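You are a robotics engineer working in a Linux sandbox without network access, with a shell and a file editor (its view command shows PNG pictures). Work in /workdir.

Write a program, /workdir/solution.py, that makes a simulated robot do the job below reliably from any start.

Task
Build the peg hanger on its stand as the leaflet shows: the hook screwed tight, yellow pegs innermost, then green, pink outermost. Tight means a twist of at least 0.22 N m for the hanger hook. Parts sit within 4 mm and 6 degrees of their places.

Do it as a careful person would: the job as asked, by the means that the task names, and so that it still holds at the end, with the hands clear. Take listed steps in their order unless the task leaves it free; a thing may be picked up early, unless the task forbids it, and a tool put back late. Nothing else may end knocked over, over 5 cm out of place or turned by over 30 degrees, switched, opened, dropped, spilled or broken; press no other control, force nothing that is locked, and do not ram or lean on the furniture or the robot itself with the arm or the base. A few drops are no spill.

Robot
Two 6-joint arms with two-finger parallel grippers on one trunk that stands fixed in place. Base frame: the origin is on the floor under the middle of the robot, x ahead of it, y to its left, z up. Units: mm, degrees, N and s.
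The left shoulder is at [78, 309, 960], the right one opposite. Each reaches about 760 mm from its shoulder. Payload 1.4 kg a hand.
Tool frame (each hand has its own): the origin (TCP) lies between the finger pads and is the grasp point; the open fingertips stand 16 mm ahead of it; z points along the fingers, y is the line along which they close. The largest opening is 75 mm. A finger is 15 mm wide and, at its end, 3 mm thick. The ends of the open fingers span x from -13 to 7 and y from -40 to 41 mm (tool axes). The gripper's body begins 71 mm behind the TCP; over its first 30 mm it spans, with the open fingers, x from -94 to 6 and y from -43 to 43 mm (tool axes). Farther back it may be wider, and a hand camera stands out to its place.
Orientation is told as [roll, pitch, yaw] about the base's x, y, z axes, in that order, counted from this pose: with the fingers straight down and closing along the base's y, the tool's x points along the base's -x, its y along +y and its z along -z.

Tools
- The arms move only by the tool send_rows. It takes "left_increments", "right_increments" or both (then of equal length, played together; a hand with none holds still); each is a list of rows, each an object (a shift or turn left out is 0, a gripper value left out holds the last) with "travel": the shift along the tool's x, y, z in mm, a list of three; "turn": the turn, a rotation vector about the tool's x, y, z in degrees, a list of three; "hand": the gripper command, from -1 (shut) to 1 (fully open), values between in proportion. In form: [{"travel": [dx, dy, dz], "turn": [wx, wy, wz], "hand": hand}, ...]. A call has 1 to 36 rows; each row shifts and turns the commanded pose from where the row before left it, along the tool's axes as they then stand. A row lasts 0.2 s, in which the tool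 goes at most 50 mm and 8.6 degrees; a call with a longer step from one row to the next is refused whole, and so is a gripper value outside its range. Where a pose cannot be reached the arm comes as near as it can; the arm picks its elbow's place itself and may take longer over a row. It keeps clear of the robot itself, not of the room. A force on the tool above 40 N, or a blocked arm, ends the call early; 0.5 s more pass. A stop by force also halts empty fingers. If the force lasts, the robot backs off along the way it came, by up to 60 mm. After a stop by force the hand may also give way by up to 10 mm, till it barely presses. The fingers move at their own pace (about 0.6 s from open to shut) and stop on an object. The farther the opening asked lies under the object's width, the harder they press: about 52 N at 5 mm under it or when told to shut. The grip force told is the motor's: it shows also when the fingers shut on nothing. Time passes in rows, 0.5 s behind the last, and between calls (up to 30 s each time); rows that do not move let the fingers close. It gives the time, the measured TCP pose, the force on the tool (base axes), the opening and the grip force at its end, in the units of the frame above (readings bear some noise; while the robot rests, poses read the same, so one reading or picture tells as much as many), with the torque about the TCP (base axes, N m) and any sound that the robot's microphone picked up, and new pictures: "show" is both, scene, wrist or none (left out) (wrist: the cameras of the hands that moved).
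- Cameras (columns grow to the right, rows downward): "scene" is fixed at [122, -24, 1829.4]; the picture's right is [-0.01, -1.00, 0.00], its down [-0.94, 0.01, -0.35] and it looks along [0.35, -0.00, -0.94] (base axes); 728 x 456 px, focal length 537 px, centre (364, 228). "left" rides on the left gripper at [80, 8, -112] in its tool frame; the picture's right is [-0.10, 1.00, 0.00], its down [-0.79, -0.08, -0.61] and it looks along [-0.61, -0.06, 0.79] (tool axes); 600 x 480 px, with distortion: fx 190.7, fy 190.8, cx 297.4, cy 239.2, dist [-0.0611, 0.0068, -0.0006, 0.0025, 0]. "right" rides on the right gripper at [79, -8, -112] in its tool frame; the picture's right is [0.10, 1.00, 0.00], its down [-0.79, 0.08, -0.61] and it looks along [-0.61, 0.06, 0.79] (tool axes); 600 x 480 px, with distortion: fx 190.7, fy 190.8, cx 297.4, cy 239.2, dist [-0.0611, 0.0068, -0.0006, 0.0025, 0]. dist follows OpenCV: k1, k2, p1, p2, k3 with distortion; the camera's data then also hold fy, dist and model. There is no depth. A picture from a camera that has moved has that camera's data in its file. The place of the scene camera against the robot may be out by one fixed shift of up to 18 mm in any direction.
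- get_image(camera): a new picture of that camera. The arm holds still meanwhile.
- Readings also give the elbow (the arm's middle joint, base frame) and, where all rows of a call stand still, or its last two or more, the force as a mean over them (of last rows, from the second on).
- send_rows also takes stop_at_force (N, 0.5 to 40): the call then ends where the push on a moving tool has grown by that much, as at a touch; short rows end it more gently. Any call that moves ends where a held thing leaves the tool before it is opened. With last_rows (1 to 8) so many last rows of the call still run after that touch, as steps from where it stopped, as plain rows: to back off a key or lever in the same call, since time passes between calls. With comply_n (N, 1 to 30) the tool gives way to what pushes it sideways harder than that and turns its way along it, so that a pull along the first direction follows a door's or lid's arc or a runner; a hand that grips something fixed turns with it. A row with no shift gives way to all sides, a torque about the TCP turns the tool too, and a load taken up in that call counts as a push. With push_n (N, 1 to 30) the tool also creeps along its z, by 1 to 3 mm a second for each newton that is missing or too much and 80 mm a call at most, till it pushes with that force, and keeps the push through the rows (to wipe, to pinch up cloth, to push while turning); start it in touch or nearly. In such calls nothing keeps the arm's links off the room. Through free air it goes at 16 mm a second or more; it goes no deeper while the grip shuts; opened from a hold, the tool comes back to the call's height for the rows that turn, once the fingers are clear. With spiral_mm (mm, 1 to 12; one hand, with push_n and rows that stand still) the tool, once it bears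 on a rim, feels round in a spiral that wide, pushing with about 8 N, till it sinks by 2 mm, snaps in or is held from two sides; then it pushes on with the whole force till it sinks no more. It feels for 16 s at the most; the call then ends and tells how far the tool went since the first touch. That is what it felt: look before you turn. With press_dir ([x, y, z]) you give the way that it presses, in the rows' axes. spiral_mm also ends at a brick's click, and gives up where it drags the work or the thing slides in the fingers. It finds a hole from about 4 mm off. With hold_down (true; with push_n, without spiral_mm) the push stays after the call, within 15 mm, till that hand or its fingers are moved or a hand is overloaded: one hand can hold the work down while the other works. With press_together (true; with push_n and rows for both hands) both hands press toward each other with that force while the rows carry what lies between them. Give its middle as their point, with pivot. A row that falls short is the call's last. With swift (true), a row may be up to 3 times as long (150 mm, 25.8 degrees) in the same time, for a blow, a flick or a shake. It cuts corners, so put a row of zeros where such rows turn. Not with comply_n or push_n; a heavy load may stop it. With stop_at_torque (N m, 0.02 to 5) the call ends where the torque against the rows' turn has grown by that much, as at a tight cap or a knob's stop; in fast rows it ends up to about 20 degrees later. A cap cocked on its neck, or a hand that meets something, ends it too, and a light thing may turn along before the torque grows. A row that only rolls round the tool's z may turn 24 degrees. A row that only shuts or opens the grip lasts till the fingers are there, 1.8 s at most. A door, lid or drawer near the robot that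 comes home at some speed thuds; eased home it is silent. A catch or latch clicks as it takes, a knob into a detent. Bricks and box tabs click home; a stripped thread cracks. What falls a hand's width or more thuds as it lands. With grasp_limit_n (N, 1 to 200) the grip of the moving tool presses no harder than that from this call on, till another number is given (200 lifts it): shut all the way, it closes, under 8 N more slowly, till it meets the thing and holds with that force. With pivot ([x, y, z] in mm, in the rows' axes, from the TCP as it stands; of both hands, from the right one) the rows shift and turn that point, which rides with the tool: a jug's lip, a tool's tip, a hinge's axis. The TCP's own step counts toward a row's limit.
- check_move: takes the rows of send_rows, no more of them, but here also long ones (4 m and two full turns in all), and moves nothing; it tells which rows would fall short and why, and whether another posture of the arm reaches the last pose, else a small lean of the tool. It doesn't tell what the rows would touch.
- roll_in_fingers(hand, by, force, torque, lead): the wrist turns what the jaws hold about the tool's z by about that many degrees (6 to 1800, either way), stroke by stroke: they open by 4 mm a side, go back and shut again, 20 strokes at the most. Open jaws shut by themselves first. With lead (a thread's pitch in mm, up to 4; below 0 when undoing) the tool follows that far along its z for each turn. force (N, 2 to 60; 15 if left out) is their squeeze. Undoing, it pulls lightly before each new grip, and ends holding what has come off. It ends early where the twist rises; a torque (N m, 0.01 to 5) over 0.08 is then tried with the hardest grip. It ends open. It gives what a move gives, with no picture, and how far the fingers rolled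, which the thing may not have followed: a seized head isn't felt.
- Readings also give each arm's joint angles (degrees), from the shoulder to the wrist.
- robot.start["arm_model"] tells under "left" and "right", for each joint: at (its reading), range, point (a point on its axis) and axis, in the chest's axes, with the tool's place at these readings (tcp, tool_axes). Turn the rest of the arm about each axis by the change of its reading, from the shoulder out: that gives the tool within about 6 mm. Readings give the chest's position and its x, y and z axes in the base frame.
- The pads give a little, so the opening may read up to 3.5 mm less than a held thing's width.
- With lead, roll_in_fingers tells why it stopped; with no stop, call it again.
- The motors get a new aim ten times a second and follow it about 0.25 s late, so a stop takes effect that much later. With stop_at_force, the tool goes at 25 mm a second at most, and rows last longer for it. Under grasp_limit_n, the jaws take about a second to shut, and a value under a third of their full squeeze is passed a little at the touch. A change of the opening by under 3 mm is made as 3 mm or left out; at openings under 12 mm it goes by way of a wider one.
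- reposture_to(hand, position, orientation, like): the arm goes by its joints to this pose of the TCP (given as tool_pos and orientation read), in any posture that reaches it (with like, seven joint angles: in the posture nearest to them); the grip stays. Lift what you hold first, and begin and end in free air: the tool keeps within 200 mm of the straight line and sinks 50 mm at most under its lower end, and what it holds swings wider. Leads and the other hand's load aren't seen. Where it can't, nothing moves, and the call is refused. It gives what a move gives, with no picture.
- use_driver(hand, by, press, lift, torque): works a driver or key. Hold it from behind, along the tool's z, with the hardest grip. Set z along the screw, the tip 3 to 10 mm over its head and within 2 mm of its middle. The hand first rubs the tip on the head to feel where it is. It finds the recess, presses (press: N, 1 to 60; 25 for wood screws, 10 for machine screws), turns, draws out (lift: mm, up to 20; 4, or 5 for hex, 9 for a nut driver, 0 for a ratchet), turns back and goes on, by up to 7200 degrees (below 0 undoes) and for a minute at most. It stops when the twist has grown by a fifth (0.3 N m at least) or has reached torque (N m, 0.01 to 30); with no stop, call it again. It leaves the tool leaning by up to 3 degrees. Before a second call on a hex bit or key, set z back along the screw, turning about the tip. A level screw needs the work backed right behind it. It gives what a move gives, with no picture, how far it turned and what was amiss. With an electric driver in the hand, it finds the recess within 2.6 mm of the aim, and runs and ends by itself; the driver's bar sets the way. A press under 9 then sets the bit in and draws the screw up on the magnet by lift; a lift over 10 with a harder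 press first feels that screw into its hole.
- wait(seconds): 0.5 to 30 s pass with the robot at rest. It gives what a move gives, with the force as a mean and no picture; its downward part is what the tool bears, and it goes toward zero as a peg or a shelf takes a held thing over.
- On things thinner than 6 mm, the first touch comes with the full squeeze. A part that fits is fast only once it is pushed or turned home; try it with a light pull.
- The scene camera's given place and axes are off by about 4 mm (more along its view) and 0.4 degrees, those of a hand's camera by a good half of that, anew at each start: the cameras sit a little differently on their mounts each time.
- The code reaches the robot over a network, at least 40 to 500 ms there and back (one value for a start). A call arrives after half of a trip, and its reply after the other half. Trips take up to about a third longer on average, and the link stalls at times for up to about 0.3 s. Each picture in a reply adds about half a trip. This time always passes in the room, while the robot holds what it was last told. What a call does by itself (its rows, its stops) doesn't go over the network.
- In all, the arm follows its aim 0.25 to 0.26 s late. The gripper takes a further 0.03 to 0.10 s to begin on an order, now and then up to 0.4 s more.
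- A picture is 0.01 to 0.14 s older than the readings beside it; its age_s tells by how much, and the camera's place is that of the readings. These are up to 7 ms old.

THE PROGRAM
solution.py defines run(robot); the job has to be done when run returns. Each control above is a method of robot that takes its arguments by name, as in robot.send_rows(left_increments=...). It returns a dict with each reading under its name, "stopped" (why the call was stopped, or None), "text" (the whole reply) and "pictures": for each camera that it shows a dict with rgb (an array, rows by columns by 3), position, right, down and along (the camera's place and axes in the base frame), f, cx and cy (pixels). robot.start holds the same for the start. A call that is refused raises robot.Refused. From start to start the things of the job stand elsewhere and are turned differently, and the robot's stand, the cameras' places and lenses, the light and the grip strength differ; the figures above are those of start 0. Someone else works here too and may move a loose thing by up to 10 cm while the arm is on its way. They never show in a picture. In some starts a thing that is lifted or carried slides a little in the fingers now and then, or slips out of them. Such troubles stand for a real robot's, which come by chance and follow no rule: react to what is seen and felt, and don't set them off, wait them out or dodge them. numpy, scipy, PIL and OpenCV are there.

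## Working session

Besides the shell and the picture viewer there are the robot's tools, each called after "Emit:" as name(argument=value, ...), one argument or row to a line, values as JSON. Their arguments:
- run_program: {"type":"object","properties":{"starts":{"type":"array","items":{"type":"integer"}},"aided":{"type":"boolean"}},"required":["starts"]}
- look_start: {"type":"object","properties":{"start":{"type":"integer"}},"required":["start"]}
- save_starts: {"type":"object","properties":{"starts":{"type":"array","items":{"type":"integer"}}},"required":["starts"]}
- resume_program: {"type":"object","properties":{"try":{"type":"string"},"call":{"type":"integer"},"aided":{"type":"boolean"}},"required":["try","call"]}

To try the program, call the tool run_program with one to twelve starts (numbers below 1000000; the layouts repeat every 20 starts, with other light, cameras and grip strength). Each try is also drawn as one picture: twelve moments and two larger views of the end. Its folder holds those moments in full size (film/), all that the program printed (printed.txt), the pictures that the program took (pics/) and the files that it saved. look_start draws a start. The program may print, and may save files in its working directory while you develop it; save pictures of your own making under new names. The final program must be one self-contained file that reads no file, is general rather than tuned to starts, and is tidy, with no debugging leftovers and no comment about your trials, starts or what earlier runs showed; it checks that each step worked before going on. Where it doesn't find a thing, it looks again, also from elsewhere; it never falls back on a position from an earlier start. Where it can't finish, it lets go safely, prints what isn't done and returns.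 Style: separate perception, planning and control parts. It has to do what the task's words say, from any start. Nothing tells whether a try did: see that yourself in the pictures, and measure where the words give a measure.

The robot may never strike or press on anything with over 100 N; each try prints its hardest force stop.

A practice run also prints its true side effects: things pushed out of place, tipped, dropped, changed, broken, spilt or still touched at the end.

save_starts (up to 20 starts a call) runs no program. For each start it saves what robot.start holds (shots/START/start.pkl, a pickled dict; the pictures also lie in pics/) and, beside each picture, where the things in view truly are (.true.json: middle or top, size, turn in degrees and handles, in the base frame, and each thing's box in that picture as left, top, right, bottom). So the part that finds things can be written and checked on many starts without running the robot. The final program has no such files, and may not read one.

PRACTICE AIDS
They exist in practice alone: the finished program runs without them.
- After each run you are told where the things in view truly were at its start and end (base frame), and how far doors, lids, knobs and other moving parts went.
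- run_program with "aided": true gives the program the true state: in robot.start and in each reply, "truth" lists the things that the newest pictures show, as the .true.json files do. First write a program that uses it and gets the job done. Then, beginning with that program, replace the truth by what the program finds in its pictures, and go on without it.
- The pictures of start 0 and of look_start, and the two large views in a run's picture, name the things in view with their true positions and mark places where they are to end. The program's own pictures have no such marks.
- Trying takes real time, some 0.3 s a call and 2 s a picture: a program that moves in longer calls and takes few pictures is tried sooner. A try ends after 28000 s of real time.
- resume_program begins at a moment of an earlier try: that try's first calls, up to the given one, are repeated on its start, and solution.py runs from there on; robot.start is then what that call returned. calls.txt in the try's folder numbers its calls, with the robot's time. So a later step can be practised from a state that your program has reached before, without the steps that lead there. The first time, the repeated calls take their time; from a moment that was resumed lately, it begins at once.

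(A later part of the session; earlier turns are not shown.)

```bash
cd /workdir && cat src/f_control.py src/e_planning.py
```

```text
# ======================================================================================
# Control
# ======================================================================================

class Setback(Exception):
    """A step did not work; the job looks again and tries anew."""


class Resistance(Setback):
    """A turn has met with the torque at which it was to stop."""


class Hand:
    """Drives one soft arm.  Its joints stick, so fine moves carry a small tremor that dies away."""
    STIFFNESS = np.array([80, 80, 80, 10, 10, 10]) * RAD
    FRICTION = np.array([0.25, 0.2, 0.25, 0.42, 0.55, 0.38])
    FRICTION_PER_LOAD = np.array([0, 0.09, 0.06, 0.25, 0.2, 0])
    TREMOR_SIGNS = np.array([1, 1, -1, -1, -1, 1])

    def __init__(self, robot, world, side):
        self.robot, self.world, self.side = robot, world, side
        self.limb = world.limbs[side]
        self.linkage = self.limb.linkage
        self.aim, self.target = told_pose(robot.start, side), self.limb.joints
        self.reply, self.refuge, self.misses, self.adrift = robot.start, None, np.zeros((0, 6)), True

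    def take(self, reply):
        self.reply = reply
        NOTE(self, reply)
        for side, limb in self.world.limbs.items():
            limb.note(limb.linkage.backward(told_pose(reply, side)))
            limb.opening = reply[side + "_gripper_width"]
        if reply["stopped"]:
            self.aim, self.target, self.adrift = told_pose(reply, self.side), self.limb.joints, True
            raise (Resistance if "torque grew" in reply["stopped"] else Setback)(reply["stopped"])
        if "out of reach" in reply["text"]:
            self.anchor()
            raise Setback("the arm fell short")

    def anchor(self):
        """Makes the robot's commanded pose known: the rows only add to it, and a stop sets it adrift."""
        self.aim, self.target, self.adrift = told_pose(self.reply, self.side), self.limb.joints, False
        self.take(self.robot.reposture_to(hand=self.side, position=self.reply[self.side + "_tool_pos"],
                                          orientation=self.reply[self.side + "_orientation"],
                                          like=self.reply[self.side + "_joint angles"]))

    def send(self, path, opening=None, **options):
        """Commands these joint angles, one after the other."""
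        rows = []
        for joints in path:
            limits = self.linkage.limits
            goal = self.linkage.forward(np.clip(joints, limits[:, 0] + (1, 1, -3, 1, 1, 1), limits[:, 1] - 1))
            goal = shifted(goal, self.trim(goal[:3, 3]))
            start, twist = self.aim, between(self.aim, goal)
            count = int(max(norm(twist[:3]) / 48, norm(twist[3:]) / 8.3)) + 1
            for share in np.arange(1, count + 1) / count:
                ahead = nudge(start, share * twist)
                step = between(np.eye(4), inverse(self.aim) @ ahead)
                rows.append({"travel": step[:3].tolist(), "turn": step[3:].tolist()})
                self.aim = ahead
        if opening is not None:
            rows[0]["hand"] = 2 * opening / FULL_OPENING - 1
        for first in range(0, len(rows), 36):
            self.take(self.robot.send_rows(**{self.side + "_increments": rows[first:first + 36]}, **options))

    def trembling(self, path, calming=10, strength=1.6):
        """The path with a tremor on it, which fades while the arm stays at its end."""
        sizes = np.r_[np.full(len(path), strength), np.linspace(strength, 0.55, calming), 0]
        path = list(path) + [path[-1]] * (calming + 1)
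        tremor = self.TREMOR_SIGNS * (self.FRICTION + self.FRICTION_PER_LOAD * np.abs(self.limb.gravity(self.target)))
        return [joints + tremor * size * (-1) ** row for row, (joints, size) in enumerate(zip(path, sizes))]

    def tool(self):
        return self.limb.tool()[0]

    def sweep(self, waypoints, opening=None):
        """A quick move through free air that ends slowly."""
        if self.adrift:
            self.anchor()
        path = spaced(self.linkage, [self.target] + waypoints, 30, 7)
        quick, slow = path[:-1], spaced(self.linkage, ([self.target] + path)[-2:], 6, 2)
        self.target = waypoints[-1]
        self.send(quick + self.trembling(slow, 7), opening)
        miss = self.correct()
        if norm(miss[:3]) > 15 or norm(miss[3:]) > 3:
            self.misses, self.adrift = self.misses[1:], True
            raise Setback("the arm did not get there")

    def correct(self):
        """At rest in free air: gives the twist that is missing to the target, and allows for it from now on."""
        tool = self.linkage.forward(self.limb.joints)
        miss, trim = between(tool, self.linkage.forward(self.target)), self.trim(tool[:3, 3])
        LOG("  miss", self.side, miss, trim, self.target)
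        self.misses = np.vstack([np.r_[tool[:3, 3], np.clip(miss[:3] + trim, -8, 8)], self.misses])
        return miss

    def trim(self, position):
        """The shift of the command that makes up for the misses noted lately near this position."""
        weights = 0.75 ** np.arange(len(self.misses)) * np.exp(-0.5 * (norm(self.misses[:, :3] - position) / 70) ** 2)
        return weights @ self.misses[:, 3:] / (weights.sum() + 0.9)

    def line(self, goal, step, wobble):
        start = self.limb.chain(self.target)[0]
        twist = between(start, goal)
        count = int(1.3 * max(norm(twist[:3]), 2 * norm(twist[3:])) / step) + 1
        tools = [shifted(nudge(start, twist * np.sin(row / count * np.pi / 2)), wobble * np.sqrt(row / count) * rot(50 * row * Z) @ X)
                 for row in range(1, count)]
        return [self.limb.joints_for(tool) for tool in tools + [goal]]

    def glide(self, goal, step=4.0, force=0.0, calming=10, wobble=0.0):
        """A straight move that ends slowly; it may spiral round its line and may end pressing down with a force."""
        path = self.line(goal, step, wobble)
        if self.linkage.room(path[-1]) < min(-1, self.linkage.room(self.target) - 1):
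            raise Setback("the arm does not reach that far")
        self.target = path[-1]
        self.send(self.trembling(path + [self.pressing(self.target, force)] * bool(force), calming))

    def turn(self, centre, angle, force, stop_at_torque=None):
        """Swings the tool round an upright axis while it presses down; with no torque to stop at, it trembles."""
        start, count = self.limb.chain(self.target)[0], int(abs(angle) / 3) + 1
        path = [self.limb.joints_for(swung(start, centre, angle * (row + 1) / count)) for row in range(count)]
        self.target, path = path[-1], [self.pressing(joints, force) for joints in path]
        if stop_at_torque:
            self.send(path, stop_at_torque=stop_at_torque)
        else:
            self.send(self.trembling(path, 7))

    def pressing(self, joints, force):
        """The command, a little past these angles, at which the tool bears down with this force."""
        return joints - self.linkage.jacobian(joints)[2] * force / RAD / 1000 / self.STIFFNESS

    def settle(self, goal, across, upright, point=None, tries=3):
        """Brings the tool, or a point that it carries, to rest at the goal in free air."""
        point = goal[:3, 3] if point is None else point
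        for _ in range(tries):
            self.glide(goal, 8)
            miss = carried(point - goal[:3, 3]) @ self.correct()
            if norm(miss[:2]) < across and abs(miss[2]) < upright:
                return

    def withdraw(self):
        """Goes straight back to where the hand was last in free air."""
        self.glide(self.limb.chain(self.linkage.within(self.refuge, 1))[0], 7, calming=3)
        self.refuge = None

    def relax(self):
        """Takes all load off the arm where it stands."""
        self.target = self.limb.joints
        self.send(self.trembling([self.target], 4, 0.9))

    def fingers(self, opening):
        self.send([self.target] * 5, opening)

    def grasp(self, width):
        """Shuts the fingers and tells whether they hold something so wide."""
        self.fingers(0)
        LOG("shut", self.limb.opening, width)
        return -4 < self.limb.opening - width < 2.5

    def view(self):
        return self.world.view(self.side, self.robot.get_image(camera=self.side)["pictures"][self.side])


def LOG(*arguments):
    pass


def NOTE(*arguments):
    pass


# ======================================================================================
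# Planning
# ======================================================================================

FULL_OPENING = 75.0
JOINT_MARGIN = 3.5


@dataclass(eq=False)
class Grasp:
    """The tool's pose in a part's frame, the part's width there, and how good a hold that is.

    The plain grasps are a thinner set for searches over many places.
    """
    tool: np.ndarray
    width: float
    worth: float
    plain: bool = False

    @property
    def opening(self):
        return min(FULL_OPENING, self.width + (20 if self.width > 30 else 13))


def pinches(point, width, worth, bites, yaws, plain=True, tilts=range(-180, 180, 5)):
    """Grasps that close on a point across the part's z; a bite is how far the tips reach past it."""
    return [Grasp(at(*point, yaw + half) @ pose(rot((180 - tilt) * Y)) @ at(1 + 0.15 * (bite - 4), 0, bite - 16),
                  width, worth + 0.06 * bite, plain and tilt % 10 in (0, 4) and bite == bites[0])
            for yaw, half, tilt, bite in itertools.product(yaws, (0, 180), tilts, bites)]


def dipped(grasp, depth):
    """The grasp moved along the part's z until the fingertips reach so far below its origin."""
    tips = apply(grasp.tool, np.array([(x, 0, z) for x, z, _ in FINGER_TIP[:2]]))
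    return Grasp(shifted(grasp.tool, (-depth - tips[:, 2].min()) * Z), grasp.width, grasp.worth, grasp.plain)


def eye_grasps(tilts):
    """Grasps across the hook's eye and on its faces."""
    return pinches((0, 0, HOOK_EYE), 44, 1, (12,), [90], tilts=tilts) + pinches((0, 0, HOOK_EYE - 2), 7.5, 1, (16,), [0], tilts=tilts)


def part_grasps():
    hub = [grasp for yaw in (0, 90) for x in (-14, 0, 14)
           for grasp in pinches(rot(yaw * Z) @ (x, 0, 18), 52, 1 - abs(x) / 30, (10,), [yaw], x == 0)]
    hub += pinches((0, 0, STUD_TOP - 9), 9.4, -1, (8,), range(0, 180, 30))
    hub += pinches((0, 0, STUD_TOP - 4), 9.4, -1.5, (4, 7), range(0, 180, 10), tilts=range(54, 72, 2))
    arm = [grasp for x in (-64, -57, -50, -43) for grasp in pinches((x, 0, -4), 19.7, 1, (7, 4, 11), [0], x == -57)]
    arm += pinches((RINGS[0], 0, -4), 29.8, 0.2, (7, 9), [0])
    arm += pinches((RINGS[0], 0, -4), 29.8, -0.1, (7, 9), (-20, -10, 10, 20), tilts=range(-40, 41, 5))
    hook = eye_grasps(range(-60, 61, 5)) + pinches((0, 0, HOOK_EYE), 44, 0, (3,), [90], tilts=range(-110, 111, 5))
    hook += [grasp for x in both(18) for grasp in pinches((x, 0, HOOK_EYE + 4), 7.5, -1, (6,), [0], tilts=(60, 64))]
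    hook += [grasp for skew in (-30, -15, 15, 30) for grasp in
             pinches((0, 0, HOOK_EYE + 2), 45.3 - abs(skew) / 12, -1 - abs(skew) / 20, (4 + abs(skew) / 3,), [90 + skew], tilts=(60, 64))]
    peg = [dipped(grasp, depth) for yaw in range(0, 180, 15) for depth in (8, 7)
           for grasp in pinches((0, 0, 0), 22.2, depth / 4 - 1, (5,), [yaw], yaw % 30 == 0 and depth == 8, range(-110, 111, 5))]
    return {HUB: hub, ARM: arm, HOOK: hook, PEG: peg}


def round_spans(z, width):
    return [(z * Z, rot(yaw * Z) @ X, width) for yaw in range(0, 180, 15)]


GRASPS, TURNING_GRASPS = part_grasps(), eye_grasps([50])
# Where the fingers can close on a part however it lies: a point, the direction across and the width there.
SPANS = {HUB: [(14 * Z, across, 52) for across in (X, Y)],
         ARM: [((x, 0, -4.6), Y, 19.7 if x < RINGS[0] else 29.8) for x in (-52, *RINGS)]
         + [((x, 0, -4.6), Z, ARM_THICK) for x in (-45, 0, 40)],
         HOOK: round_spans(2.4, 52) + [(HOOK_EYE * Z, X, 44), (HOOK_EYE * Z, Y, 7.5)],
         PEG: round_spans(-1, 22.2) + round_spans(-6, 22.2) + [(-74 * Z, X, 8), (-74 * Z, Y, 11)]}


def scoops(part, place):
    """Grasps from above for a part that lies anyhow, with the fingertips just clear of what it lies on."""
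    floor = max(TABLE, apply(place, part.body.corners)[:, 2].min())
    for (point, across, width), side, tilt in itertools.product(SPANS[part], (-1, 1), range(-48, 49, 12)):
        y = side * place[:3, :3] @ across
        if abs(y[2]) < (0.45 if across is Z else 0.3):
            z = rot(tilt * y) @ unit(y[2] * y - Z)
            tool = pose(np.c_[np.cross(y, z), y, z], apply(place, np.array(point))) @ at(1, 0, -9)
            lift = max(0, floor + 2.5 - TABLE - headroom(tool, width + 20))
            if lift < 7:
                yield Grasp(inverse(place) @ shifted(tool, lift * Z), width, -lift / 10 - 2 * abs(y[2]))


class Obstacles:
    """The table and everything on it, as a cloud of points."""

    def __init__(self, world, bodies=()):
        things = [thing for thing in world.known() if not thing.holder]
        clouds = [apply(world.pose(thing), thing.part.body.cloud) for thing in things]
        clouds += [apply(place, body.corners) for body, place in bodies]
        self.owners = np.repeat([id(thing) for thing in things] + [0] * len(bodies), [len(cloud) for cloud in clouds])
        self.cloud = np.vstack(clouds)
        self.tree = cKDTree(self.cloud)
        self.slabs = [(thing.part.body, inverse(world.pose(thing))) for thing in things if thing.part in (RACK, LEAFLET)]

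    def clearance(self, bodies, horizon=25.0, but=None):
        corners = np.vstack([apply(place, body.corners) for body, place in bodies])
        least = min(horizon, corners[:, 2].min() - TABLE, *(body.distance(apply(back, corners)).min() for body, back in self.slabs))
        for body, place in bodies:
            near = np.array(self.tree.query_ball_point(apply(place, body.centre), body.radius + max(least, 0)), int)
            near = near[self.owners[near] != id(but)]
            if len(near):
                least = min(least, body.distance(apply(inverse(place), self.cloud[near])).min())
        return least

    def elbow_room(self, tool, opening, depth, but, least):
        """A score for the space round the gripper there and on its ways in and out."""
        shifts = [0 * Z, 0.6 * way_in(tool)] + [share * way_out(depth, tool) for share in (0.5, 1)]
        bodies = [hand_at(shifted(tool, shift), opening) for shift in shifts]
        fingers = self.clearance([body for hand in bodies for body in hand[:2]], 5, but)
        if fingers < least:
            return -np.inf
        rest = self.clearance([body for hand in bodies for body in hand[2:]], 15, but)
        return -np.inf if rest < 5 else (fingers - 5) / 3 + (rest - 15) / 15


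def hand_at(tool, opening):
    return [(body, tool @ place) for body, place in gripper(opening)]


@functools.cache
def fits(part, grasp):
    """Whether the fingers can shut on the part there, even if a little off, without meeting it elsewhere first."""
    cloud = apply(inverse(grasp.tool), part.body.cloud)
    cloud = np.vstack([cloud + (x, 0, -1.5) for x in both(2.5)])
    gaps = [body.distance(apply(inverse(place), cloud)).min() for body, place in gripper(grasp.width + 2)]
    return min(gaps[:2]) > 0 and min(gaps[2:]) > 3


def way_in(tools):
    """The shift to where an empty hand waits before a grasp and after it: upward and toward the wrist."""
    return 40 * unit(Z - tools[..., :3, 2])


def way_out(depths, tools):
    """The shift that lifts a part straight out of a seat so deep, or off the table."""
    depths = np.asarray(depths, float)[..., None]
    return np.where(depths > 0, (depths + 18) * Z, 1.2 * way_in(tools))


def ease(limb, tools, depths):
    """A score for working at these tool poses; minus infinity where the arm cannot."""
    scores, tilt = np.full(tools.shape[:-2], -np.inf, np.float32), np.arccos(np.clip(-tools[..., 2, 2], -1, 1)) / RAD
    down = tilt < 85
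    low, high = tools[down], tools[down]
    high[:, :3, 3] += way_out(np.broadcast_to(depths, down.shape)[down], low)
    joints = np.array([limb.rough_joints(low), limb.rough_joints(high)])
    room = limb.linkage.room(joints).min(0) - JOINT_MARGIN
    stretch = np.maximum(Linkage.STRAIGHT_ELBOW + 12 - joints[..., 2].min(0), 0)
    scores[down] = np.where(room > 0, np.minimum(room, 20) / 25 - np.maximum(tilt[down] - 35, 0) / 40 - stretch / 5, -np.inf)
    return scores


def headroom(tools, opening=0.0):
    """How far the gripper stays above the table at these poses."""
    corners = [(x, y, z) for x, z, thick in FINGER_TIP[:2] for y in both(opening / 2 + thick)] + [(102, y, -102) for y in both(25)]
    return (tools[..., 2, :3] @ np.transpose(corners)).min(-1) + tools[..., 2, 3] - TABLE


def free_turn(limb, tool, centre):
    """How many degrees the arm can swing the tool clockwise round an upright axis."""
    room = limb.linkage.room(limb.rough_joints(np.array([swung(tool, centre, -angle) for angle in range(130)])))
    return int(np.cumprod(room > 2).sum())


def lookout(limb, point, heading, tilt):
    """A tool pose at this point and heading, tilted about as asked, that the arm can take."""
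    tilts = sorted(range(0, 75, 5), key=lambda other: abs(other - tilt))
    tools = at(*point, heading) @ np.array([pose(rot((180 - other) * Y)) for other in tilts])
    return tools[np.minimum(limb.linkage.room(limb.rough_joints(tools)), 2 * JOINT_MARGIN).argmax()]


@dataclass
class Station:
    """A pose that a part has or may get: on the table, or in a seat."""
    seat: Seat
    pose: np.ndarray
    thing: Thing = None

    @property
    def depth(self):
        return self.seat.depth if self.seat else 0


@dataclass
class Carry:
    """One pick and place: which hand takes which thing how, and where it brings it."""
    thing: Thing
    limb: Limb
    grasp: Grasp
    goal: Station
    score: float


class Planner:
    LEG_COST, FAIR = 4.5, -3.3

    def __init__(self, world):
        self.world = world

    def stations(self, seat):
        return [Station(seat, self.world.pose(seat.base) @ local) for local in seat.poses]

    @staticmethod
    def table_stations(part, obstacles, rests, step, turn, most=None):
        """Ways to lay the part on free places of the table."""
        grid = np.stack(np.meshgrid(*map(np.arange, *TABLE_AREA, (40, step)), [TABLE]), -1).reshape(-1, 3)
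        stations = []
        for base in (base for rest in rests for base in part.stances(rest, turn)):
            points = apply(base, part.body.core[:25]) + grid[:, None]
            gaps = obstacles.tree.query(points, distance_upper_bound=50)[0].min(1)
            inside = ((points[..., :2] > TABLE_AREA[0] + 20) & (points[..., :2] < TABLE_AREA[1] - 150)).all((1, 2))
            stations += [Station(None, shifted(base, spot)) for spot in grid[(gaps > 40) & inside]]
        return [stations[index] for index in RANDOM.permutation(len(stations))[:most]]

    def resting_place(self, limb, thing):
        """A tool pose that lets a held thing down on the table, far from all else and about as it will lie."""
        obstacles, grip, options = Obstacles(self.world), self.world.grip(thing), []
        corners = np.vstack([apply(place, body.corners) for body, place in gripper(limb.opening) + [(thing.part.body, grip)]])
        for x, y, tilt in itertools.product(range(400, 640, 40), range(-480, 481, 40), range(-30, 51, 10)):
            tool = at(x, y, 0, np.arctan2(y - limb.linkage.base[1], x - limb.linkage.base[0]) / RAD) @ pose(rot((180 - tilt) * Y))
            tool[2, 3] = TABLE + 3 - apply(tool, corners)[:, 2].min()
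            gap = obstacles.tree.query(apply(tool, corners[::9]), distance_upper_bound=90)[0].min()
            flat = max(rest[2, :3] @ (tool @ grip)[2, :3] for rest in thing.part.rests)
            options.append((ease(limb, tool[None], 0)[0] + min(gap, 90) / 20 + 4 * flat, tool))
        return max(options, key=lambda option: option[0])[1]

    def plan(self, things, seat, stopovers=(), grip=None):
        """The first carry on the best way to bring one of the things to the seat, or None.

        It tries a single carry, then ways by the stopovers or the table, then ways that turn the thing over.
        """
        part, obstacles, goals = things[0].part, Obstacles(self.world), self.stations(seat)
        plain = [grasp for grasp in GRASPS[part] if grasp.plain]
        best = self.search(obstacles, things, goals, [], [] if grip else GRASPS[part], grip)
        if best is None or best.score < self.FAIR:
            stops = [station for other in stopovers for station in self.stations(other)]
            stops = stops or self.table_stations(part, obstacles, part.rests[:1], 40, 15)
            other = self.search(obstacles, things, goals, stops, plain, grip)
            best = max(filter(None, (best, other)), key=lambda carry: carry.score, default=None)
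        if best is None:
            stops = [station for other in stopovers for station in self.stations(other)]
            stops += self.table_stations(part, obstacles, part.rests, 80, 30, 1500)
            lying = part.rests + [self.world.pose(thing) for thing in things if not (thing.seat or thing.holder)]
            best = self.search(obstacles, things, goals, stops, plain + [grasp for place in lying for grasp in scoops(part, place)], grip)
        return best

    def search(self, obstacles, things, goals, stops, grasps, grip):
        """Finds the best chain of carries; the room for the gripper is checked only along chains that look best."""
        starts = [Station(thing.seat, self.world.pose(thing), thing) for thing in things]
        stations, grasps, part = starts + goals + stops, grasps + [grip] * bool(grip), things[0].part
        tools = np.array([station.pose for station in stations])[:, None] @ np.array([grasp.tool for grasp in grasps])
        depths = np.array([station.depth for station in stations])[:, None]
        holds = list(itertools.product(self.world.limbs.values(), grasps))
        scores = np.hstack([ease(limb, tools, depths) for limb in self.world.limbs.values()])
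        gaps = np.array([-3 if grasp is grip else 1.2 for grasp in grasps])
        scores[np.tile(headroom(tools) < gaps, 2)] = -np.inf
        for index, goal in enumerate(goals, len(starts)):
            if goal.seat.screw:
                screwed = swung(tools[index], goal.pose[:3, 3], -goal.seat.screw)
                scores[index] += np.hstack([ease(limb, screwed, goal.depth) for limb in self.world.limbs.values()])
                scores[index, [grasp.worth < 0 for _, grasp in holds]] = -np.inf
        if grip:
            held = np.array([grasp is grip and limb is things[0].holder for limb, grasp in holds])
            scores[0], scores[:, [grasp is grip for _, grasp in holds] & ~held] = np.where(held, 0, -np.inf), -np.inf
        usable = np.flatnonzero(np.isfinite(scores).sum(0) > 1)
        scores, holds = scores[:, usable], [holds[index] for index in usable]
        worths = np.array([grasp.worth - self.LEG_COST for _, grasp in holds], np.float32)
        best, checked = None, {(0, hold) for hold in range(len(holds)) if grip}
        for trial in range(900 if holds else 0):
            hope, chain = best_chain(scores, worths, len(starts), len(goals), 4 if stops else 1)
            if hope <= (best.score + 0.003 * trial if best else -np.inf):
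                break
            for index, hold in set(chain) - checked:
                station, grasp = stations[index], holds[hold][1]
                tool = station.pose @ grasp.tool
                if grasp is not grip and not fits(part, grasp):
                    scores[:, hold] = -np.inf
                    break
                room = obstacles.elbow_room(tool, grasp.opening, station.depth, station.thing,
                                            -3 if grasp is grip and not station.seat else 1.2)
                scores[index, hold] += room
                if index >= len(starts) + len(goals) and room < -0.5:
                    scores[index] -= 0.1
                checked.add((index, hold))
            score = sum(scores[index, hold] + worths[hold] / 2 for index, hold in chain)
            if score > (best.score if best else -np.inf):
                best = Carry(stations[chain[0][0]].thing, *holds[chain[0][1]], stations[chain[1][0]], score)
        return best

    def route(self, limb, target, opening=None):
        """Joint waypoints from where the arm is to the target that keep clear of everything."""
        held = self.world.held_by(limb)
        other = next(other for other in self.world.limbs.values() if other is not limb)
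        obstacles, start = Obstacles(self.world, other.bodies()), limb.joints

        def clearance(joints):
            bodies = limb.bodies(joints, opening)
            if held:
                bodies.append((held.part.body, limb.chain(joints)[0] @ self.world.grip(held)))
            return obstacles.clearance(bodies)

        ends = [(limb.chain(joints)[0][:3, 3], clearance(joints)) for joints in (start, target)]

        def shortfall(waypoints, enough):
            worst = 0
            for joints in RANDOM.permutation(spaced(limb.linkage, [start] + waypoints, 10, 5)):
                position = limb.linkage.forward(joints + limb.bend(joints))[:3, 3]
                wanted = min([22] + [gap - 3 + 0.25 * norm(position - end) for end, gap in ends])
                worst = max(worst, wanted - clearance(joints))
                if worst >= enough:
                    break
            return worst

        best, least = None, np.inf
        for waypoints in self.detours(limb, start, target):
            short = shortfall(waypoints, least)
            if short < least:
                best, least = waypoints, short
            if least <= 0:
                break
        return best if least < 12 else None

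    @staticmethod
    def detours(limb, start, target):
        """Ways from start to target: straight, then ever higher and nearer to the arm's base, then with sidesteps."""
        linkage = limb.linkage

        def over(joints, rise, back, aside=0):
            tool = shifted(linkage.forward(joints), aside)
            inward = unit((linkage.base - tool[:3, 3]) * (1, 1, 0))
            for more in (0, 30, 60, 100):
                tip = rot(0.2 * more * np.cross(Z, inward))
                via = linkage.backward(pose(tip @ tool[:3, :3], tool[:3, 3] + rise * Z + (back + more / 3) * inward))
                if linkage.room(via) > 2:
                    break
            return linkage.within(via, 2)

        yield [target]
        for rise, back in ((30, 0), (70, 0), (30, 80), (110, 0), (70, 80), (160, 40), (20, 160), (110, 160)):
            first, last = over(start, rise, back), over(target, rise, back)
            yield from ([first, target], [last, target], [first, last, target])
            if back:
                yield [over(start, rise, 0), first, last, over(target, rise, 0), target]
        for _ in range(80):
            (leave, arrive), rise, back = RANDOM.normal(size=(2, 3)) * (35, 35, 0), RANDOM.uniform(30, 160), RANDOM.uniform(0, 100)
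            yield [over(start, 0, 0, leave), over(start, rise, back, leave), over(target, rise, back, arrive),
                   over(target, 15, 0, arrive), target]


def spaced(linkage, waypoints, step, turn):
    """Joint angles along the waypoints, so close that the tool moves about a step or a turn between them."""
    path = []
    for start, end in zip(waypoints, waypoints[1:]):
        twists = np.array([linkage.jacobian(start + share * (end - start)) @ (end - start) for share in (0, 0.5, 1)])
        count = int(max(norm(twists[:, :3]).max() / step, norm(twists[:, 3:]).max() / turn)) + 1
        path += list(np.linspace(start, end, count + 1)[1:])
    return path


def best_chain(scores, worths, starts, goals, legs):
    """The best score, and its pairs of station and hold, on the way from a start to a goal in so many legs at most.

    The rows of scores are the starts, then the goals, then stops on the way; its columns are the holds.
    """
    value, arrivals, departures = np.full(len(scores), -np.inf, np.float32), [], []
    for _ in range(legs):
        value[:starts], value[starts:starts + goals] = -np.inf, 0
        arriving = scores + value[:, None]
        leaving = scores + (arriving.max(0) + worths)
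        value = leaving.max(1)
        arrivals.insert(0, arriving)
        departures.insert(0, leaving)
    station, chain = value[:starts].argmax(), []
    for arriving, leaving in zip(arrivals, departures):
        hold = leaving[station].argmax()
        chain.append((station, hold))
        station = arriving[:, hold].argmax()
        chain.append((station, hold))
        if station < starts + goals:
            break
    return value[:starts].max(), chain
```

```bash
cd /workdir && cat src/d_world.py
```

```text
# How far a thing may have shifted: by a knock, by a slip in the fingers, or by a turn between the pads.
KNOCK, SLIP, PIVOT = spread(3.5, 4), (3.5, 1, 3.5, 2.5, 9, 2.5), (0.7, 0.3, 0.7, 1, 8, 1)
# How far a thing may be from resting flat: where it was set out, or where it fell.
FLAT, PROPPED = spread(0.5, 0.3), np.array([0.5, 0.5, 12, 10, 10, 0.3])


class Belief:
    """A Kalman filter over the robot's calibration and the poses of all things."""

    def __init__(self):
        self.mean, self.covariance, self.used = np.zeros(300), np.zeros((300, 300)), 0

    def add(self, sigma, mean=0.0):
        block = slice(self.used, self.used + len(sigma))
        self.used, self.mean[block] = block.stop, mean
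        self.loosen(block, sigma)
        return block

    def rows(self, block, matrix):
        """A Jacobian that is this matrix on the block and zero elsewhere."""
        jacobian = np.zeros((len(matrix), len(self.mean)))
        jacobian[:, block] = matrix
        return jacobian

    def spread_of(self, jacobian):
        return jacobian @ self.covariance @ jacobian.T

    def loosen(self, block, sigma):
        self.covariance[block, block] += np.diag(np.square(sigma))

    def redefine(self, block, jacobian, sigma):
        """Makes the block's error a function of all errors, plus fresh noise."""
        own, cross = self.spread_of(jacobian), jacobian @ self.covariance
        self.covariance[block], self.covariance[:, block] = cross, cross.T
        self.covariance[block, block] = own
        self.loosen(block, sigma)

    def update(self, jacobian, surprise, noise):
        cross = self.covariance @ jacobian.T
        gain = cross @ np.linalg.inv(jacobian @ cross + noise)
        self.mean += gain @ surprise
        self.covariance -= gain @ cross.T
        self.covariance = (self.covariance + self.covariance.T) / 2


def told_pose(readings, side):
    rotation = Rotation.from_euler("xyz", readings[side + "_orientation"], degrees=True).as_matrix()
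    return pose(rotation @ np.diag([-1.0, 1, -1]), readings[side + "_tool_pos"])


class Limb:
    """Where one arm truly is, given what its motors read.

    The joints' zero errors mainly turn the tool: for a hand that reaches down, a shift makes up for the rest.
    """
    REACHING_DOWN = np.array([0.0, 45, 85, 50, 90, 0])
    PLAY = np.array([0.14, 0.09, 0.06, 0.12, 0.16, 0.12])
    MASSES = np.array([1.2, 1.0, 0.5, 0.8])
    CARRIED_BY = np.triu(np.ones((4, 4)))[[0, 0, 1, 2, 3, 3]]

    def __init__(self, side, start, belief):
        self.side, self.belief = side, belief
        self.linkage = Linkage(start["arm_model"][side], np.array(start["chest position"]))
        self.mount = inverse(told_pose(start, side)) @ View(side, start["pictures"][side]).told
        self.offsets, self.shift = belief.add([1.5, 1.2, 1.2, 4, 2, 4]), belief.add(np.zeros(3))
        belief.redefine(self.shift, belief.rows(self.offsets, -self.linkage.jacobian(self.REACHING_DOWN)[:3]), [4] * 3)
        self.sag = belief.add([0, 0.05, 0.08, 0.25, 0.5, 0.8], [0, 0.02, 0.06, 0.28, 0.68, 1.5])
        self.footing = belief.add([1.5, 1.5, 1.5, 0.6, 0.8, 0])
        self.mount_error = belief.add(spread(1.5, 0.3))
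        self.play = belief.add(self.PLAY)
        self.joints, self.opening = self.linkage.backward(told_pose(start, side)), 75.0

    def note(self, joints):
        """Takes new motor angles; the play in the joints is then another."""
        travel = np.abs(joints - self.joints).max()
        if travel > 0.12:
            self.belief.mean[self.play] *= 0.4
            self.belief.redefine(self.play, self.belief.rows(self.play, 0.4 * np.eye(6)), 0.92 * self.PLAY)
            self.belief.loosen(self.offsets, [0.004 * np.sqrt(travel)] * 6)
        self.joints = joints

    def gravity(self, joints):
        """The torque of the arm's own weight about each joint, N m."""
        tool, points, axes = self.linkage.chain(joints)
        centres = np.array([points[1:3].mean(0), points[2:4].mean(0), points[4], apply(tool, np.array([-35, 0, -90]))])
        moments = np.cross(centres[None] - points[:, None], -0.0098 * Z) @ axes[..., None]
        return (moments[..., 0] * self.MASSES * self.CARRIED_BY).sum(1)

    def shifting(self, joints):
        """The changes of the angles that shift the tool by a millimetre along each axis."""
        return np.linalg.solve(self.linkage.jacobian(self.linkage.within(joints, 2)), np.eye(6, 3))

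    def bend(self, joints):
        """By how much the links stand off the motors' angles."""
        mean = self.belief.mean
        return mean[self.offsets] + mean[self.sag] * self.gravity(joints) + self.shifting(joints) @ mean[self.shift]

    def base(self):
        foot = pose(position=self.linkage.base)
        return nudge(foot, self.belief.mean[self.footing]) @ inverse(foot)

    def chain(self, joints):
        tool, points, _ = self.linkage.chain(joints + self.bend(joints))
        base = self.base()
        return base @ tool, apply(base, points)

    def tool(self):
        """The tool's pose now and its Jacobian on the belief."""
        angles = self.joints + self.bend(self.joints) + self.belief.mean[self.play]
        tool, slopes, rows = self.base() @ self.linkage.forward(angles), self.linkage.jacobian(angles), self.belief.rows
        return tool, (rows(self.offsets, slopes) + rows(self.play, slopes)
                      + rows(self.sag, slopes * self.gravity(self.joints))
                      + rows(self.shift, slopes @ self.shifting(self.joints))
                      + rows(self.footing, carried(tool[:3, 3] - self.linkage.base)))

    def attached(self, place, block):
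        """Pose and Jacobian of something fixed to the tool, whose own error is in this block."""
        tool, jacobian = self.tool()
        place = tool @ nudge(place, self.belief.mean[block])
        return place, carried(place[:3, 3] - tool[:3, 3]) @ jacobian + self.belief.rows(block, turned(tool))

    def rough_joints(self, tools):
        """About the motor angles for many tool poses; the elbow is told as straight as it may have to be."""
        tools = inverse(self.base()) @ tools
        elbow = self.linkage.backward(tools)[..., 2]
        tools[..., :3, 3] -= self.belief.mean[self.shift]
        joints = self.linkage.backward(tools) - self.belief.mean[self.offsets]
        joints[..., 2] = np.minimum(elbow, joints[..., 2] - 0.7 * (elbow - joints[..., 2]))
        return joints

    def joints_for(self, tool):
        """The motor angles that truly put the tool there."""
        angles = joints = self.linkage.backward(inverse(self.base()) @ tool)
        for share in (0.7, 0.8, 1, 1, 1):
            joints = joints + share * (angles - self.bend(joints) - joints)
        return joints

    def bodies(self, joints=None, opening=None):
        tool, points = self.chain(self.joints if joints is None else joints)
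        hand = gripper(self.opening if opening is None else opening)
        return [(body, tool @ place) for body, place in hand] + links(points)


@dataclass(eq=False)
class Thing:
    """One real thing; its place is in its holder's tool frame while it is held.  Home: seen to be right in its seat."""
    part: Part
    colour: str
    block: slice
    place: np.ndarray = None
    holder: Limb = None
    seat: "Seat" = None
    home: bool = False
    loose: bool = True

    def __str__(self):
        return f"{self.colour} {self.part.name}"


@dataclass(eq=False)
class Seat:
    """A place for a part on another thing: its poses there, how deep it goes in, its leading point,
    and how far it has to be screwed on before it stays."""
    base: Thing
    poses: list
    depth: float
    tip: np.ndarray
    screw: float = 0


class World:
    """What is known of the robot and the things on the table."""

    def __init__(self, start):
        self.belief = Belief()
        self.limbs = {side: Limb(side, start, self.belief) for side in ("left", "right")}
        self.scene_error = self.belief.add(spread(11, 0.4))
        self.things = []

    def new(self, part, colour, loose=True):
        self.things.append(Thing(part, colour, self.belief.add(np.zeros(6)), loose=loose))
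        return self.things[-1]

    def known(self, *left_out):
        return [thing for thing in self.things if thing.place is not None and thing not in left_out]

    def locate(self, thing):
        if thing.holder:
            return thing.holder.attached(thing.place, thing.block)
        return nudge(thing.place, self.belief.mean[thing.block]), self.belief.rows(thing.block, np.eye(6))

    def pose(self, thing):
        return self.locate(thing)[0] if thing.holder else nudge(thing.place, self.belief.mean[thing.block])

    def grip(self, thing):
        """A held thing's pose in the tool frame."""
        return nudge(thing.place, self.belief.mean[thing.block])

    def put(self, thing, place, sigma, like=None, holder=None):
        """Sets a thing's pose, as uncertain as the given (pose, Jacobian) that it hangs on, and sigma more."""
        jacobian = np.zeros((6, len(self.belief.mean)))
        if like:
            jacobian = carried(place[:3, 3] - like[0][:3, 3]) @ like[1]
        if holder:
            tool, of_tool = holder.tool()
            jacobian = turned(tool).T @ (jacobian - carried(place[:3, 3] - tool[:3, 3]) @ of_tool)
            place = inverse(tool) @ place
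        thing.place, thing.holder, thing.seat, thing.home, self.belief.mean[thing.block] = place, holder, None, False, 0
        self.belief.redefine(thing.block, jacobian, sigma)

    def held_by(self, limb):
        return next((thing for thing in self.things if thing.holder is limb), None)

    def view(self, camera, picture):
        view = View(camera, picture)
        if camera in self.limbs:
            limb = self.limbs[camera]
            limb.note(limb.linkage.backward(view.told @ inverse(limb.mount)))
        return view

    def camera(self, view):
        if view.camera in self.limbs:
            limb = self.limbs[view.camera]
            return limb.attached(limb.mount, limb.mount_error)
        return nudge(view.told, self.belief.mean[self.scene_error]), self.belief.rows(self.scene_error, np.eye(6))

    def matcher(self, view, thing):
        view.pose = self.camera(view)[0]
        screens = [(other.part.body, self.pose(other), -0.15) for other in self.known(thing)]
        for side, limb in self.limbs.items():
            bodies = limb.bodies()
            screens += [(*body, 1.5) for body in bodies[:3]] if side == view.camera else [(*body, 6) for body in bodies]
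        alike = [(other.part.body, self.pose(other), 2) for other in self.known(thing) if other.colour == thing.colour]
        return Matcher(view, thing.part, thing.colour, screens, alike)

    def relation(self, view, thing):
        """A thing's pose, and the Jacobian of its twist as the camera would see it."""
        (place, of_thing), (camera, of_camera) = self.locate(thing), self.camera(view)
        return place, of_thing - carried(place[:3, 3] - camera[:3, 3]) @ of_camera

    def mishap(self, thing, sigma):
        """The covariance of a shift of a thing at rest or, along the tool's axes, of a held one between the pads."""
        if not thing.holder:
            return np.diag(np.square(sigma))
        tool = thing.holder.tool()[0]
        root = carried(self.pose(thing)[:3, 3] - apply(tool, 10 * Z)) @ turned(tool) * sigma
        return root @ root.T

    def measure(self, view, thing, shift=None):
        """Updates the belief by the thing's look in a picture.  True: seen; False: not there; None: no telling.

        With a shift that it may have had, the thing is sought that far; else it counts only where it was expected.
        """
        place, jacobian = self.relation(view, thing)
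        expected, matcher = self.belief.spread_of(jacobian), self.matcher(view, thing)
        if not view.shows(apply(place, thing.part.body.core)).any():
            return None
        fit = matcher.fit(place, 2 * expected + np.diag(spread(0.5, 0.5) ** 2))
        for reach, doubtful in ((0.3, 0.75), (1, 0.68), (1, 0.6), (4, GOOD_FIT)) if shift is not None else ():
            if fit and fit.quality < doubtful:
                wide = matcher.fit(place, 2 * expected + reach * self.mishap(thing, shift))
                fit = wide if wide and wide.beats(fit, 0.02 + 0.03 * reach) else fit
        if shift is not None and fit and not (thing.holder or thing.seat):
            fit = matcher.unmistaken(fit)
        TRACE(view, thing, fit, place, expected)
        if fit is None or fit.quality < (0.8 if thing.holder else 0.9 if matcher.pale and fit.evidence > 150 else 1) * GOOD_FIT:
            missing = fit and fit.seen > 0.45 and (fit.quality < 0.35 or not thing.seat)
            return False if missing and shift is not None else None
        return self.absorb(view, thing, fit, shift)

    def absorb(self, view, thing, fit, shift=KNOCK):
        """Takes in a fit; one far off what was expected means that the thing, or else the hand, has shifted."""
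        place, jacobian = self.relation(view, thing)
        moved = between(place, fit.pose)
        surprise = moved + fit.pull
        if surprise @ np.linalg.solve(self.belief.spread_of(jacobian) + fit.covariance, surprise) > (18 if shift is None else 25):
            if shift is None:
                return None
            if thing.holder:
                axes = turned(thing.holder.tool()[0])
                self.belief.covariance[thing.block, thing.block] += axes.T @ self.mishap(thing, shift) @ axes
            elif norm(moved[3:]) > 90:
                self.put(thing, fit.pose, spread(10, 5))
                return self.absorb(view, thing, fit)
            elif thing.loose:
                self.jostle(thing, spread(norm(moved[:3]) + 0.5, norm(moved[3:]) + 0.5))
                if thing.seat and thing.seat.base.seat:
                    self.jostle(thing.seat.base, spread(0.3, 2))
            if view.camera in self.limbs and not (thing.holder or view.placed):
                self.belief.loosen(self.limbs[view.camera].play, 3 * Limb.PLAY)
        self.belief.update(jacobian, surprise, fit.covariance)
        view.placed |= not thing.holder
        return True

    def discover(self, view, things, rests, slack=FLAT, support=None):
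        """Hunts a picture for things of one kind that have no known place, on the table or on top of another thing."""
        missing, area = [thing for thing in things if thing.place is None], TABLE_AREA
        if not missing:
            return
        if support:
            corners = apply(self.pose(support), support.part.body.corners)
            area = np.array([corners.min(0), corners.max(0)])[:, :2]
            rests = [shifted(rest, (corners[:, 2].max() - TABLE) * Z) for rest in rests]
        part, colour = missing[0].part, missing[0].colour
        claimed = [(other.part.body, self.pose(other), 8 if other.part is LEAFLET else 4) for other in self.known()
                   if other.colour == colour or other.part is LEAFLET]
        for fit in self.matcher(view, missing[0]).hunt(rests, 0.7 * slack, claimed, area, 6 + 3 * len(missing)):
            place = laid(rests, fit.pose, view.pose[:3, 3])
            shown = fit.quality > GOOD_FIT + 0.05 and fit.seen > (0.25 if part is LEAFLET else 0.5)
            if missing and shown and self.vacant(part, place):
                thing = missing.pop(0)
                self.put(thing, place, RESTING * spread(30, 30) + slack)
                self.absorb(view, thing, fit)

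    def square_up(self, view, stand):
        """Finds how the stand's tenon is turned, which only a close picture tells."""
        (place, jacobian), matcher = self.locate(stand), Matcher(view, TENON, stand.colour, [])
        view.pose, jacobian[5] = self.camera(view)[0], 0
        place = max((place @ at(yaw=yaw) for yaw in range(-45, 45, 2)), key=matcher.contrast)
        self.put(stand, place, (0, 0, 0, 0, 0, 4), (place, jacobian))

    def misfit(self, thing, seat):
        """How far the thing is from its place at the seat's mouth, and the Jacobian of that."""
        (place, of_thing), (base, of_base) = self.locate(thing), self.locate(seat.base)
        point, home = (apply(frame, seat.tip + seat.depth * Z) for frame in (place, base @ seat.poses[0]))
        return point - home, (carried(point - place[:3, 3]) @ of_thing - carried(home - base[:3, 3]) @ of_base)[:3]

    def judge(self, thing):
        """Notes whether a thing sits in its seat, straight and all the way down; if so, each of the two tells of the other."""
        miss, jacobian = self.misfit(thing, thing.seat)
        tilt = lean(inverse(self.pose(thing.seat.base)) @ self.pose(thing))
        thing.home = norm(miss[:2]) < 4 and miss[2] < 4.5 and tilt < 8
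        LOG("JUDGE", thing, miss, tilt, thing.home)
        if thing.home:
            self.belief.update(jacobian, -miss, np.diag([0.6, 0.6, 1.2]) ** 2)

    def occupant(self, seat):
        return next((thing for thing in self.things if thing.seat is seat), None)

    def filled(self, seat):
        return any(thing.seat is seat and thing.home for thing in self.things)

    def stack(self, thing):
        """A thing and all that sits on it."""
        return [thing] + [rider for other in self.things if other.seat and other.seat.base is thing for rider in self.stack(other)]

    def forget(self, thing):
        for rider in self.stack(thing):
            rider.place = rider.seat = rider.holder = None

    def expect(self, view, things, seat):
        """Looks whether one of these things whose place is unknown is in this seat."""
        thing = next((thing for thing in things if thing.place is None), None)
        if thing is None or seat.base.place is None or self.occupant(seat):
            return
        for local in seat.poses[::3]:
            self.put(thing, self.pose(seat.base) @ local, (1.2, 1.2, 0.6, 1.5, 1.5, 3), self.locate(seat.base))
            if self.measure(view, thing):
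                thing.seat = seat
                return self.judge(thing)
            self.forget(thing)

    def read_holes(self, view, seats, pegs):
        """Looks which of the pegs, listed by colour, is in each of these seats."""
        for seat in (seat for seat in seats if seat.base.place is not None):
            view.pose = self.camera(view)[0]
            head = view.cells(apply(self.pose(seat.base) @ seat.poses[0], PEG.body.core * (1, 1, 0)))
            colour = max(PEG_COLOURS, key=lambda name: view.colours[name][head].mean())
            if view.colours[colour][head].mean() > 0.4:
                self.expect(view, pegs[colour], seat)

    def jostle(self, thing, sigma, pivot=np.zeros(3)):
        """Notes that a thing may have shifted, with all that sits on it, about this point of it."""
        pivot = apply(self.pose(thing), pivot)
        slopes = sum(self.belief.rows(rider.block, carried(self.pose(rider)[:3, 3] - pivot).T) for rider in self.stack(thing))
        self.belief.covariance += slopes.T @ np.diag(np.square(sigma)) @ slopes

    def swing(self, thing, angle):
        """Notes that a thing was turned about its upright axis, with all that sits on it."""
        centre = self.pose(thing)[:3, 3]
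        for rider in self.stack(thing):
            self.belief.mean[rider.block] += between(self.pose(rider), swung(self.pose(rider), centre, angle))
        self.jostle(thing, (0, 0, 0, 0, 0, 0.4 * angle))

    def vacant(self, part, place):
        core = apply(place, part.body.core)
        return all((other.part.body.distance(apply(inverse(self.pose(other)), core)) < 0).mean() < 0.2
                   for other in self.known())


def laid(rests, place, eye):
    """The nearest way of resting on the table, slid along the line of sight."""
    rest = max(rests, key=lambda rest: rest[2, :3] @ place[2, :3])
    ray = place[:3, 3] - eye
    spot = place[:3, 3] + ray * (TABLE + rest[2, 3] - place[2, 3]) / ray[2]
    return pose(rot(yaw_of(place @ inverse(rest)) * Z) @ rest[:3, :3], spot)


def TRACE(*arguments):
    pass
```

```bash
cd /workdir && grep -n "SETBACK" runs/029_start*/log.txt; n=$(grep -n "blocked" runs/029_start67/log.txt | head -1 | cut -d: -f1); sed -n "$((n-25)),$((n+30))p" runs/029_start67/log.txt | cut -c1-220
```

```text
runs/029_start63/log.txt:95:[165] SETBACK the blue arm has moved
runs/029_start63/log.txt:139:[247] SETBACK the blue arm has moved
runs/029_start67/log.txt:289:[567] SETBACK the white hook has moved
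runs/029_start67/log.txt:745:[1753] SETBACK stopped in row 5 (left hand): the arm was blocked; the commanded pose is now the measured one
runs/029_start67/log.txt:750:[1762] SETBACK stopped in row 9 (left hand): the arm was blocked; the commanded pose is now the measured one
runs/029_start71/log.txt:131:[223] SETBACK the blue arm does not go in
runs/029_start79/log.txt:615:[1575] SETBACK the green peg does not go in
runs/029_start80/log.txt:295:[582] SETBACK the white hook is not where it was
runs/029_start80/log.txt:1031:[2292] SETBACK no way to bring the pink peg to its place
runs/029_start80/log.txt:1046:[2313] SETBACK the pink peg was missed by the fingers
runs/029_start83/log.txt:84:[133] SETBACK the blue arm has moved
runs/029_start83/log.txt:96:[151] SETBACK the blue arm has moved
runs/029_start83/log.txt:144:[257] SETBACK the blue arm has moved
runs/029_start83/log.txt:176:[316] SETBACK the blue arm has moved
runs/029_start83/log.txt:182:[325] SETBACK the blue arm has moved
runs/029_start83/log.txt:188:[339] SETBACK the blue arm has moved
runs/029_start92/log.txt:53:[74] SETBACK the white hub is not where it was
[1692] grip [-2.18 -0.13 -0.87 -1.34  0.45 -3.41]
[1698]   miss right [-1.33  1.73  2.25  0.   -0.48  0.23] [0.   0.17 0.32] [31.63 39.09 52.44 64.63 93.83  1.28]
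   see #176 | stand 0.86/0.5/71 1.3 X4 | arm 0.82/0.9/287 0.9 X1 | arm 0.57/0.3/32 1.2 X3 | arm 0.73/0.7/125 1.9 X4 | arm 0.90/0.8/169 0.4 X3 | hub 0.58/0.3/34 0.5 X1 | peg 0.71/0.9/139 1.6 X2
[1702]   miss right [-0.06  0.97 -1.19 -0.25 -0.34  0.16] [-0.67  1.02  1.42] [31.9  38.15 56.32 61.6  94.5   1.98]
   see #177 | stand 0.86/0.5/72 0.8 X6 | arm 0.81/0.9/284 0.4 X0 | arm 0.58/0.3/30 1.1 X4 | arm 0.74/0.7/126 1.3 X3 | arm 0.93/0.8/175 0.4 X2 | hub 0.55/0.4/35 0.3 X1 | peg 0.71/0.9/141 0.6 X1
[1702] hover [-1.02 -0.36 87.77] [ 0.1   0.57 -0.29]
   see #178 | stand 0.87/0.5/70 1.2 X3 | arm 0.82/0.9/296 0.7 X1 | arm - | arm 0.79/0.7/126 0.8 X1 | arm 0.91/0.8/180 0.6 X1 | hub 0.54/0.4/35 0.6 X3 | peg 0.70/0.9/137 0.3 X1
[1706] sink 0 [-1.19 -1.24 68.82] [-0.23  0.29  0.02] [ 0.08 -0.23 -0.15  0.22  0.06  0.08]
   see #179 | stand 0.84/0.5/75 1.2 X2 | arm 0.84/0.9/317 2.3 X2 | arm - | arm 0.74/0.6/105 0.3 X1 | arm 0.86/0.8/196 0.5 X1 | hub 0.62/0.3/31 0.5 X1 | peg 0.65/0.6/92 0.4 X0
[1710] sink 0 [-2.03 -0.31 29.68] [-0.02  0.29 -1.4 ] [ 1.24 -1.36 -0.05  0.19  0.13  1.32]
   see #180 | stand 0.90/0.5/80 0.6 X1 | arm 0.86/0.7/297 0.3 X1 | arm - | arm 0.86/0.6/107 0.6 X1 | arm 0.83/0.8/200 0.3 X1 | hub 0.71/0.3/31 0.4 X1 | peg 0.76/0.3/49 0.6 X7
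[1714] sink 0 [ 1.17  0.06 -0.01] [ 0.3  -0.41 -1.96] [ 1.49 -1.51 -0.02  0.23  0.19  1.55]
[1714] askew 1.57
   see #181 | stand 0.80/0.5/72 0.4 X1 | arm 0.85/0.8/277 2.4 X3 | peg 0.71/0.5/67 1.5 X2 | arm - | arm 0.78/0.7/110 0.4 X1 | arm 0.86/0.8/189 0.8 X2 | hub 0.58/0.4/36 0.3 X1
[1724] PLACED yellow peg [ 1.04 -0.25 -0.18  0.05 -0.21 -0.75]
[1724] JUDGE yellow peg [-0.22  0.72  0.13] 0.23 True
[1724] DUMP d0640_hang_the_green_pegs_1 call 640 real 1084 cpu 103
[1724] PLAN green peg left -3.29 22.20 [ 509.46 -230.99  843.07] [610.89  78.28 875.38] True [ 0.25 -0.87 -0.42]
[1732]   miss right [ 0.09  2.35  1.79 -0.39 -0.15  0.  ] [-0.  0.  0.] [-55.   5.  95.  80.  90.   0.]
[1746]   miss left [-1.6  -2.33  0.18 -0.27 -0.14 -0.07] [ 0.   -0.34  1.28] [ 59.53  50.96  73.28 -15.61 116.76  12.81]
   see #182 | rack 0.65/0.7/414 0.4 X0 | peg 0.71/0.2/37 0.4 X1 | peg 0.69/0.3/38 0.3 X6 | peg 0.96/0.2/27 0.7 X10
[1746] pick [ 17.68 -13.22 -33.9   -0.17  -0.1   -0.23] [-0.11 -0.09  0.06  0.    0.    0.  ]
[1751]   miss left [-2.05 -0.62  3.62 -0.19 -0.35 -0.06] [-0.56 -1.13  1.2 ] [ 58.5   58.46  65.89 -15.93 115.84  12.3 ]
   see #183 | rack 0.80/0.9/411 0.6 X1 | peg - | peg - | peg -
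[1751] pick [-0.75 -0.79 -1.23 -0.1  -0.29 -0.17] [-0.14 -0.06  0.06  0.    0.    0.  ]
[1753] TEXT left ['stops so far: 1', 'stopped in row 5 (left hand): the arm was blocked; the commanded pose is now the measured one'] [1.1, 0.3, -0.4] [0.02, 0.01, 0.01] [473.5, -249.2, 892.6] [ 501.06 -224.98  848.6 ]
[1753] SETBACK stopped in row 5 (left hand): the arm was blocked; the commanded pose is now the measured one
[1753] DUMP d0647_hang_the_green_pegs_2 call 647 real 1097 cpu 105
[1755] TEXT left ['stops so far: 1']
[1758] PLAN green peg left -3.30 22.20 [ 509.33 -231.02  843.11] [610.85  78.3  875.38] True [ 0.25 -0.87 -0.42]
[1762] TEXT left ['stops so far: 2', 'stopped in row 9 (left hand): the arm was blocked; the commanded pose is now the measured one'] [-0.5, 0.4, 0.0] [0.04, -0.02, -0.01] [451.3, -238.6, 920.5] [ 477.9  -216.11  882.91]
[1762] SETBACK stopped in row 9 (left hand): the arm was blocked; the commanded pose is now the measured one
[1762] DUMP d0651_hang_the_green_pegs_3 call 651 real 1100 cpu 106
[1762] PLAN green peg left -3.30 22.20 [ 509.33 -231.02  843.11] [610.85  78.3  875.38] True [ 0.25 -0.87 -0.42]
[1763] TEXT left ['stops so far: 2']
[1766]   miss left [ 1.74  1.7   0.26 -0.35 -0.12 -0.01] [-1.13 -1.27  2.15] [ 59.55  51.02  73.07 -15.32 116.9   12.96]
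   see #184 | rack 0.63/0.7/413 0.3 X0 | peg 0.70/0.2/37 0.3 X2 | peg 0.78/0.3/48 0.4 X4 | peg 0.95/0.2/28 0.4 X7
[1766] pick [ 20.73  -9.48 -33.71  -0.31  -0.1   -0.11] [0.04 0.04 0.05 0.   0.   0.  ]
[1770]   miss left [ 1.76  0.03  1.85 -0.32 -0.12 -0.09] [-0.65 -0.74  2.17] [ 58.51  58.5   65.71 -15.68 115.96  12.42]
   see #185 | rack 0.81/0.9/408 1.1 X1 | peg - | peg - | peg -
[1770] pick [ 1.56 -0.9  -3.79 -0.22 -0.09 -0.27] [0.04 0.03 0.05 0.   0.   0.  ]
[1774]   miss left [-0.45 -0.06  0.06 -0.19 -0.05  0.08] [-0.15 -0.69  2.54] [ 58.53  59.02  65.91 -16.38 115.96  12.42]
   see #186 | rack 0.80/0.9/412 0.7 X0 | peg - | peg - | peg -
[1774] pick [-0.29 -0.78  0.02 -0.11  0.02 -0.14] [0.03 0.04 0.05 0.   0.   0.  ]
[1776] shut 22.40 22.20
[1779]   miss left [-0.29 -0.65  3.23 -0.53 -0.15 -0.1 ] [-0.25 -0.66  2.4 ] [ 58.5   57.97  64.76 -14.14 116.03  12.3 ]
[1779] draw 0 [-0.12 -1.38  3.08]
[1786] draw 0 [ 1.64 -1.83  0.62] [-0.6, 0.6, 0.1]
   see #187 | peg 0.78/0.9/190 3.0 X4
[1790] grip [-0.78  0.52  0.83  0.1   0.08  1.87]
[1798]   miss left [-0.01 -0.88  1.66 -0.05 -0.42 -0.25] [-0.09 -0.04  0.9 ] [ 10.9   36.51  73.14  15.56  37.63 -38.35]
   see #188 | stand 0.91/0.2/57 1.8 X4 | arm 0.84/0.7/280 1.5 X4 | arm 0.70/0.6/87 0.5 X2 | arm 0.68/0.5/82 0.6 X1 | arm 0.95/0.4/174 1.3 X20 | hub 0.86/0.4/60 0.6 X2 | peg 0.76/0.9/196 1.8 X3
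[1801]   miss left [ 0.61  0.14  3.27 -0.17 -0.45 -0.04] [-0.08 -0.45  1.59] [ 10.69  36.1   76.74  11.29  37.29 -37.37]
   see #189 | stand 0.85/0.3/72 1.5 X5 | arm 0.85/0.8/271 1.7 X2 | arm 0.73/0.6/86 0.7 X1 | arm 0.69/0.5/77 0.3 X1 | arm 0.92/0.4/185 1.3 X21 | hub 0.87/0.4/58 0.8 X2 | peg 0.78/0.9/199 1.2 X2
[1801] hover [-2.16 -0.33 82.8 ] [0.4  0.73 0.26]
   see #190 | stand 0.85/0.3/85 0.9 X7 | arm 0.85/0.7/246 1.4 X3 | arm 0.67/0.6/80 0.8 X1 | arm 0.64/0.5/69 0.6 X3 | arm 0.92/0.4/187 1.7 X21 | hub 0.83/0.4/59 0.4 X1 | peg 0.69/0.9/189 0.4 X1
```

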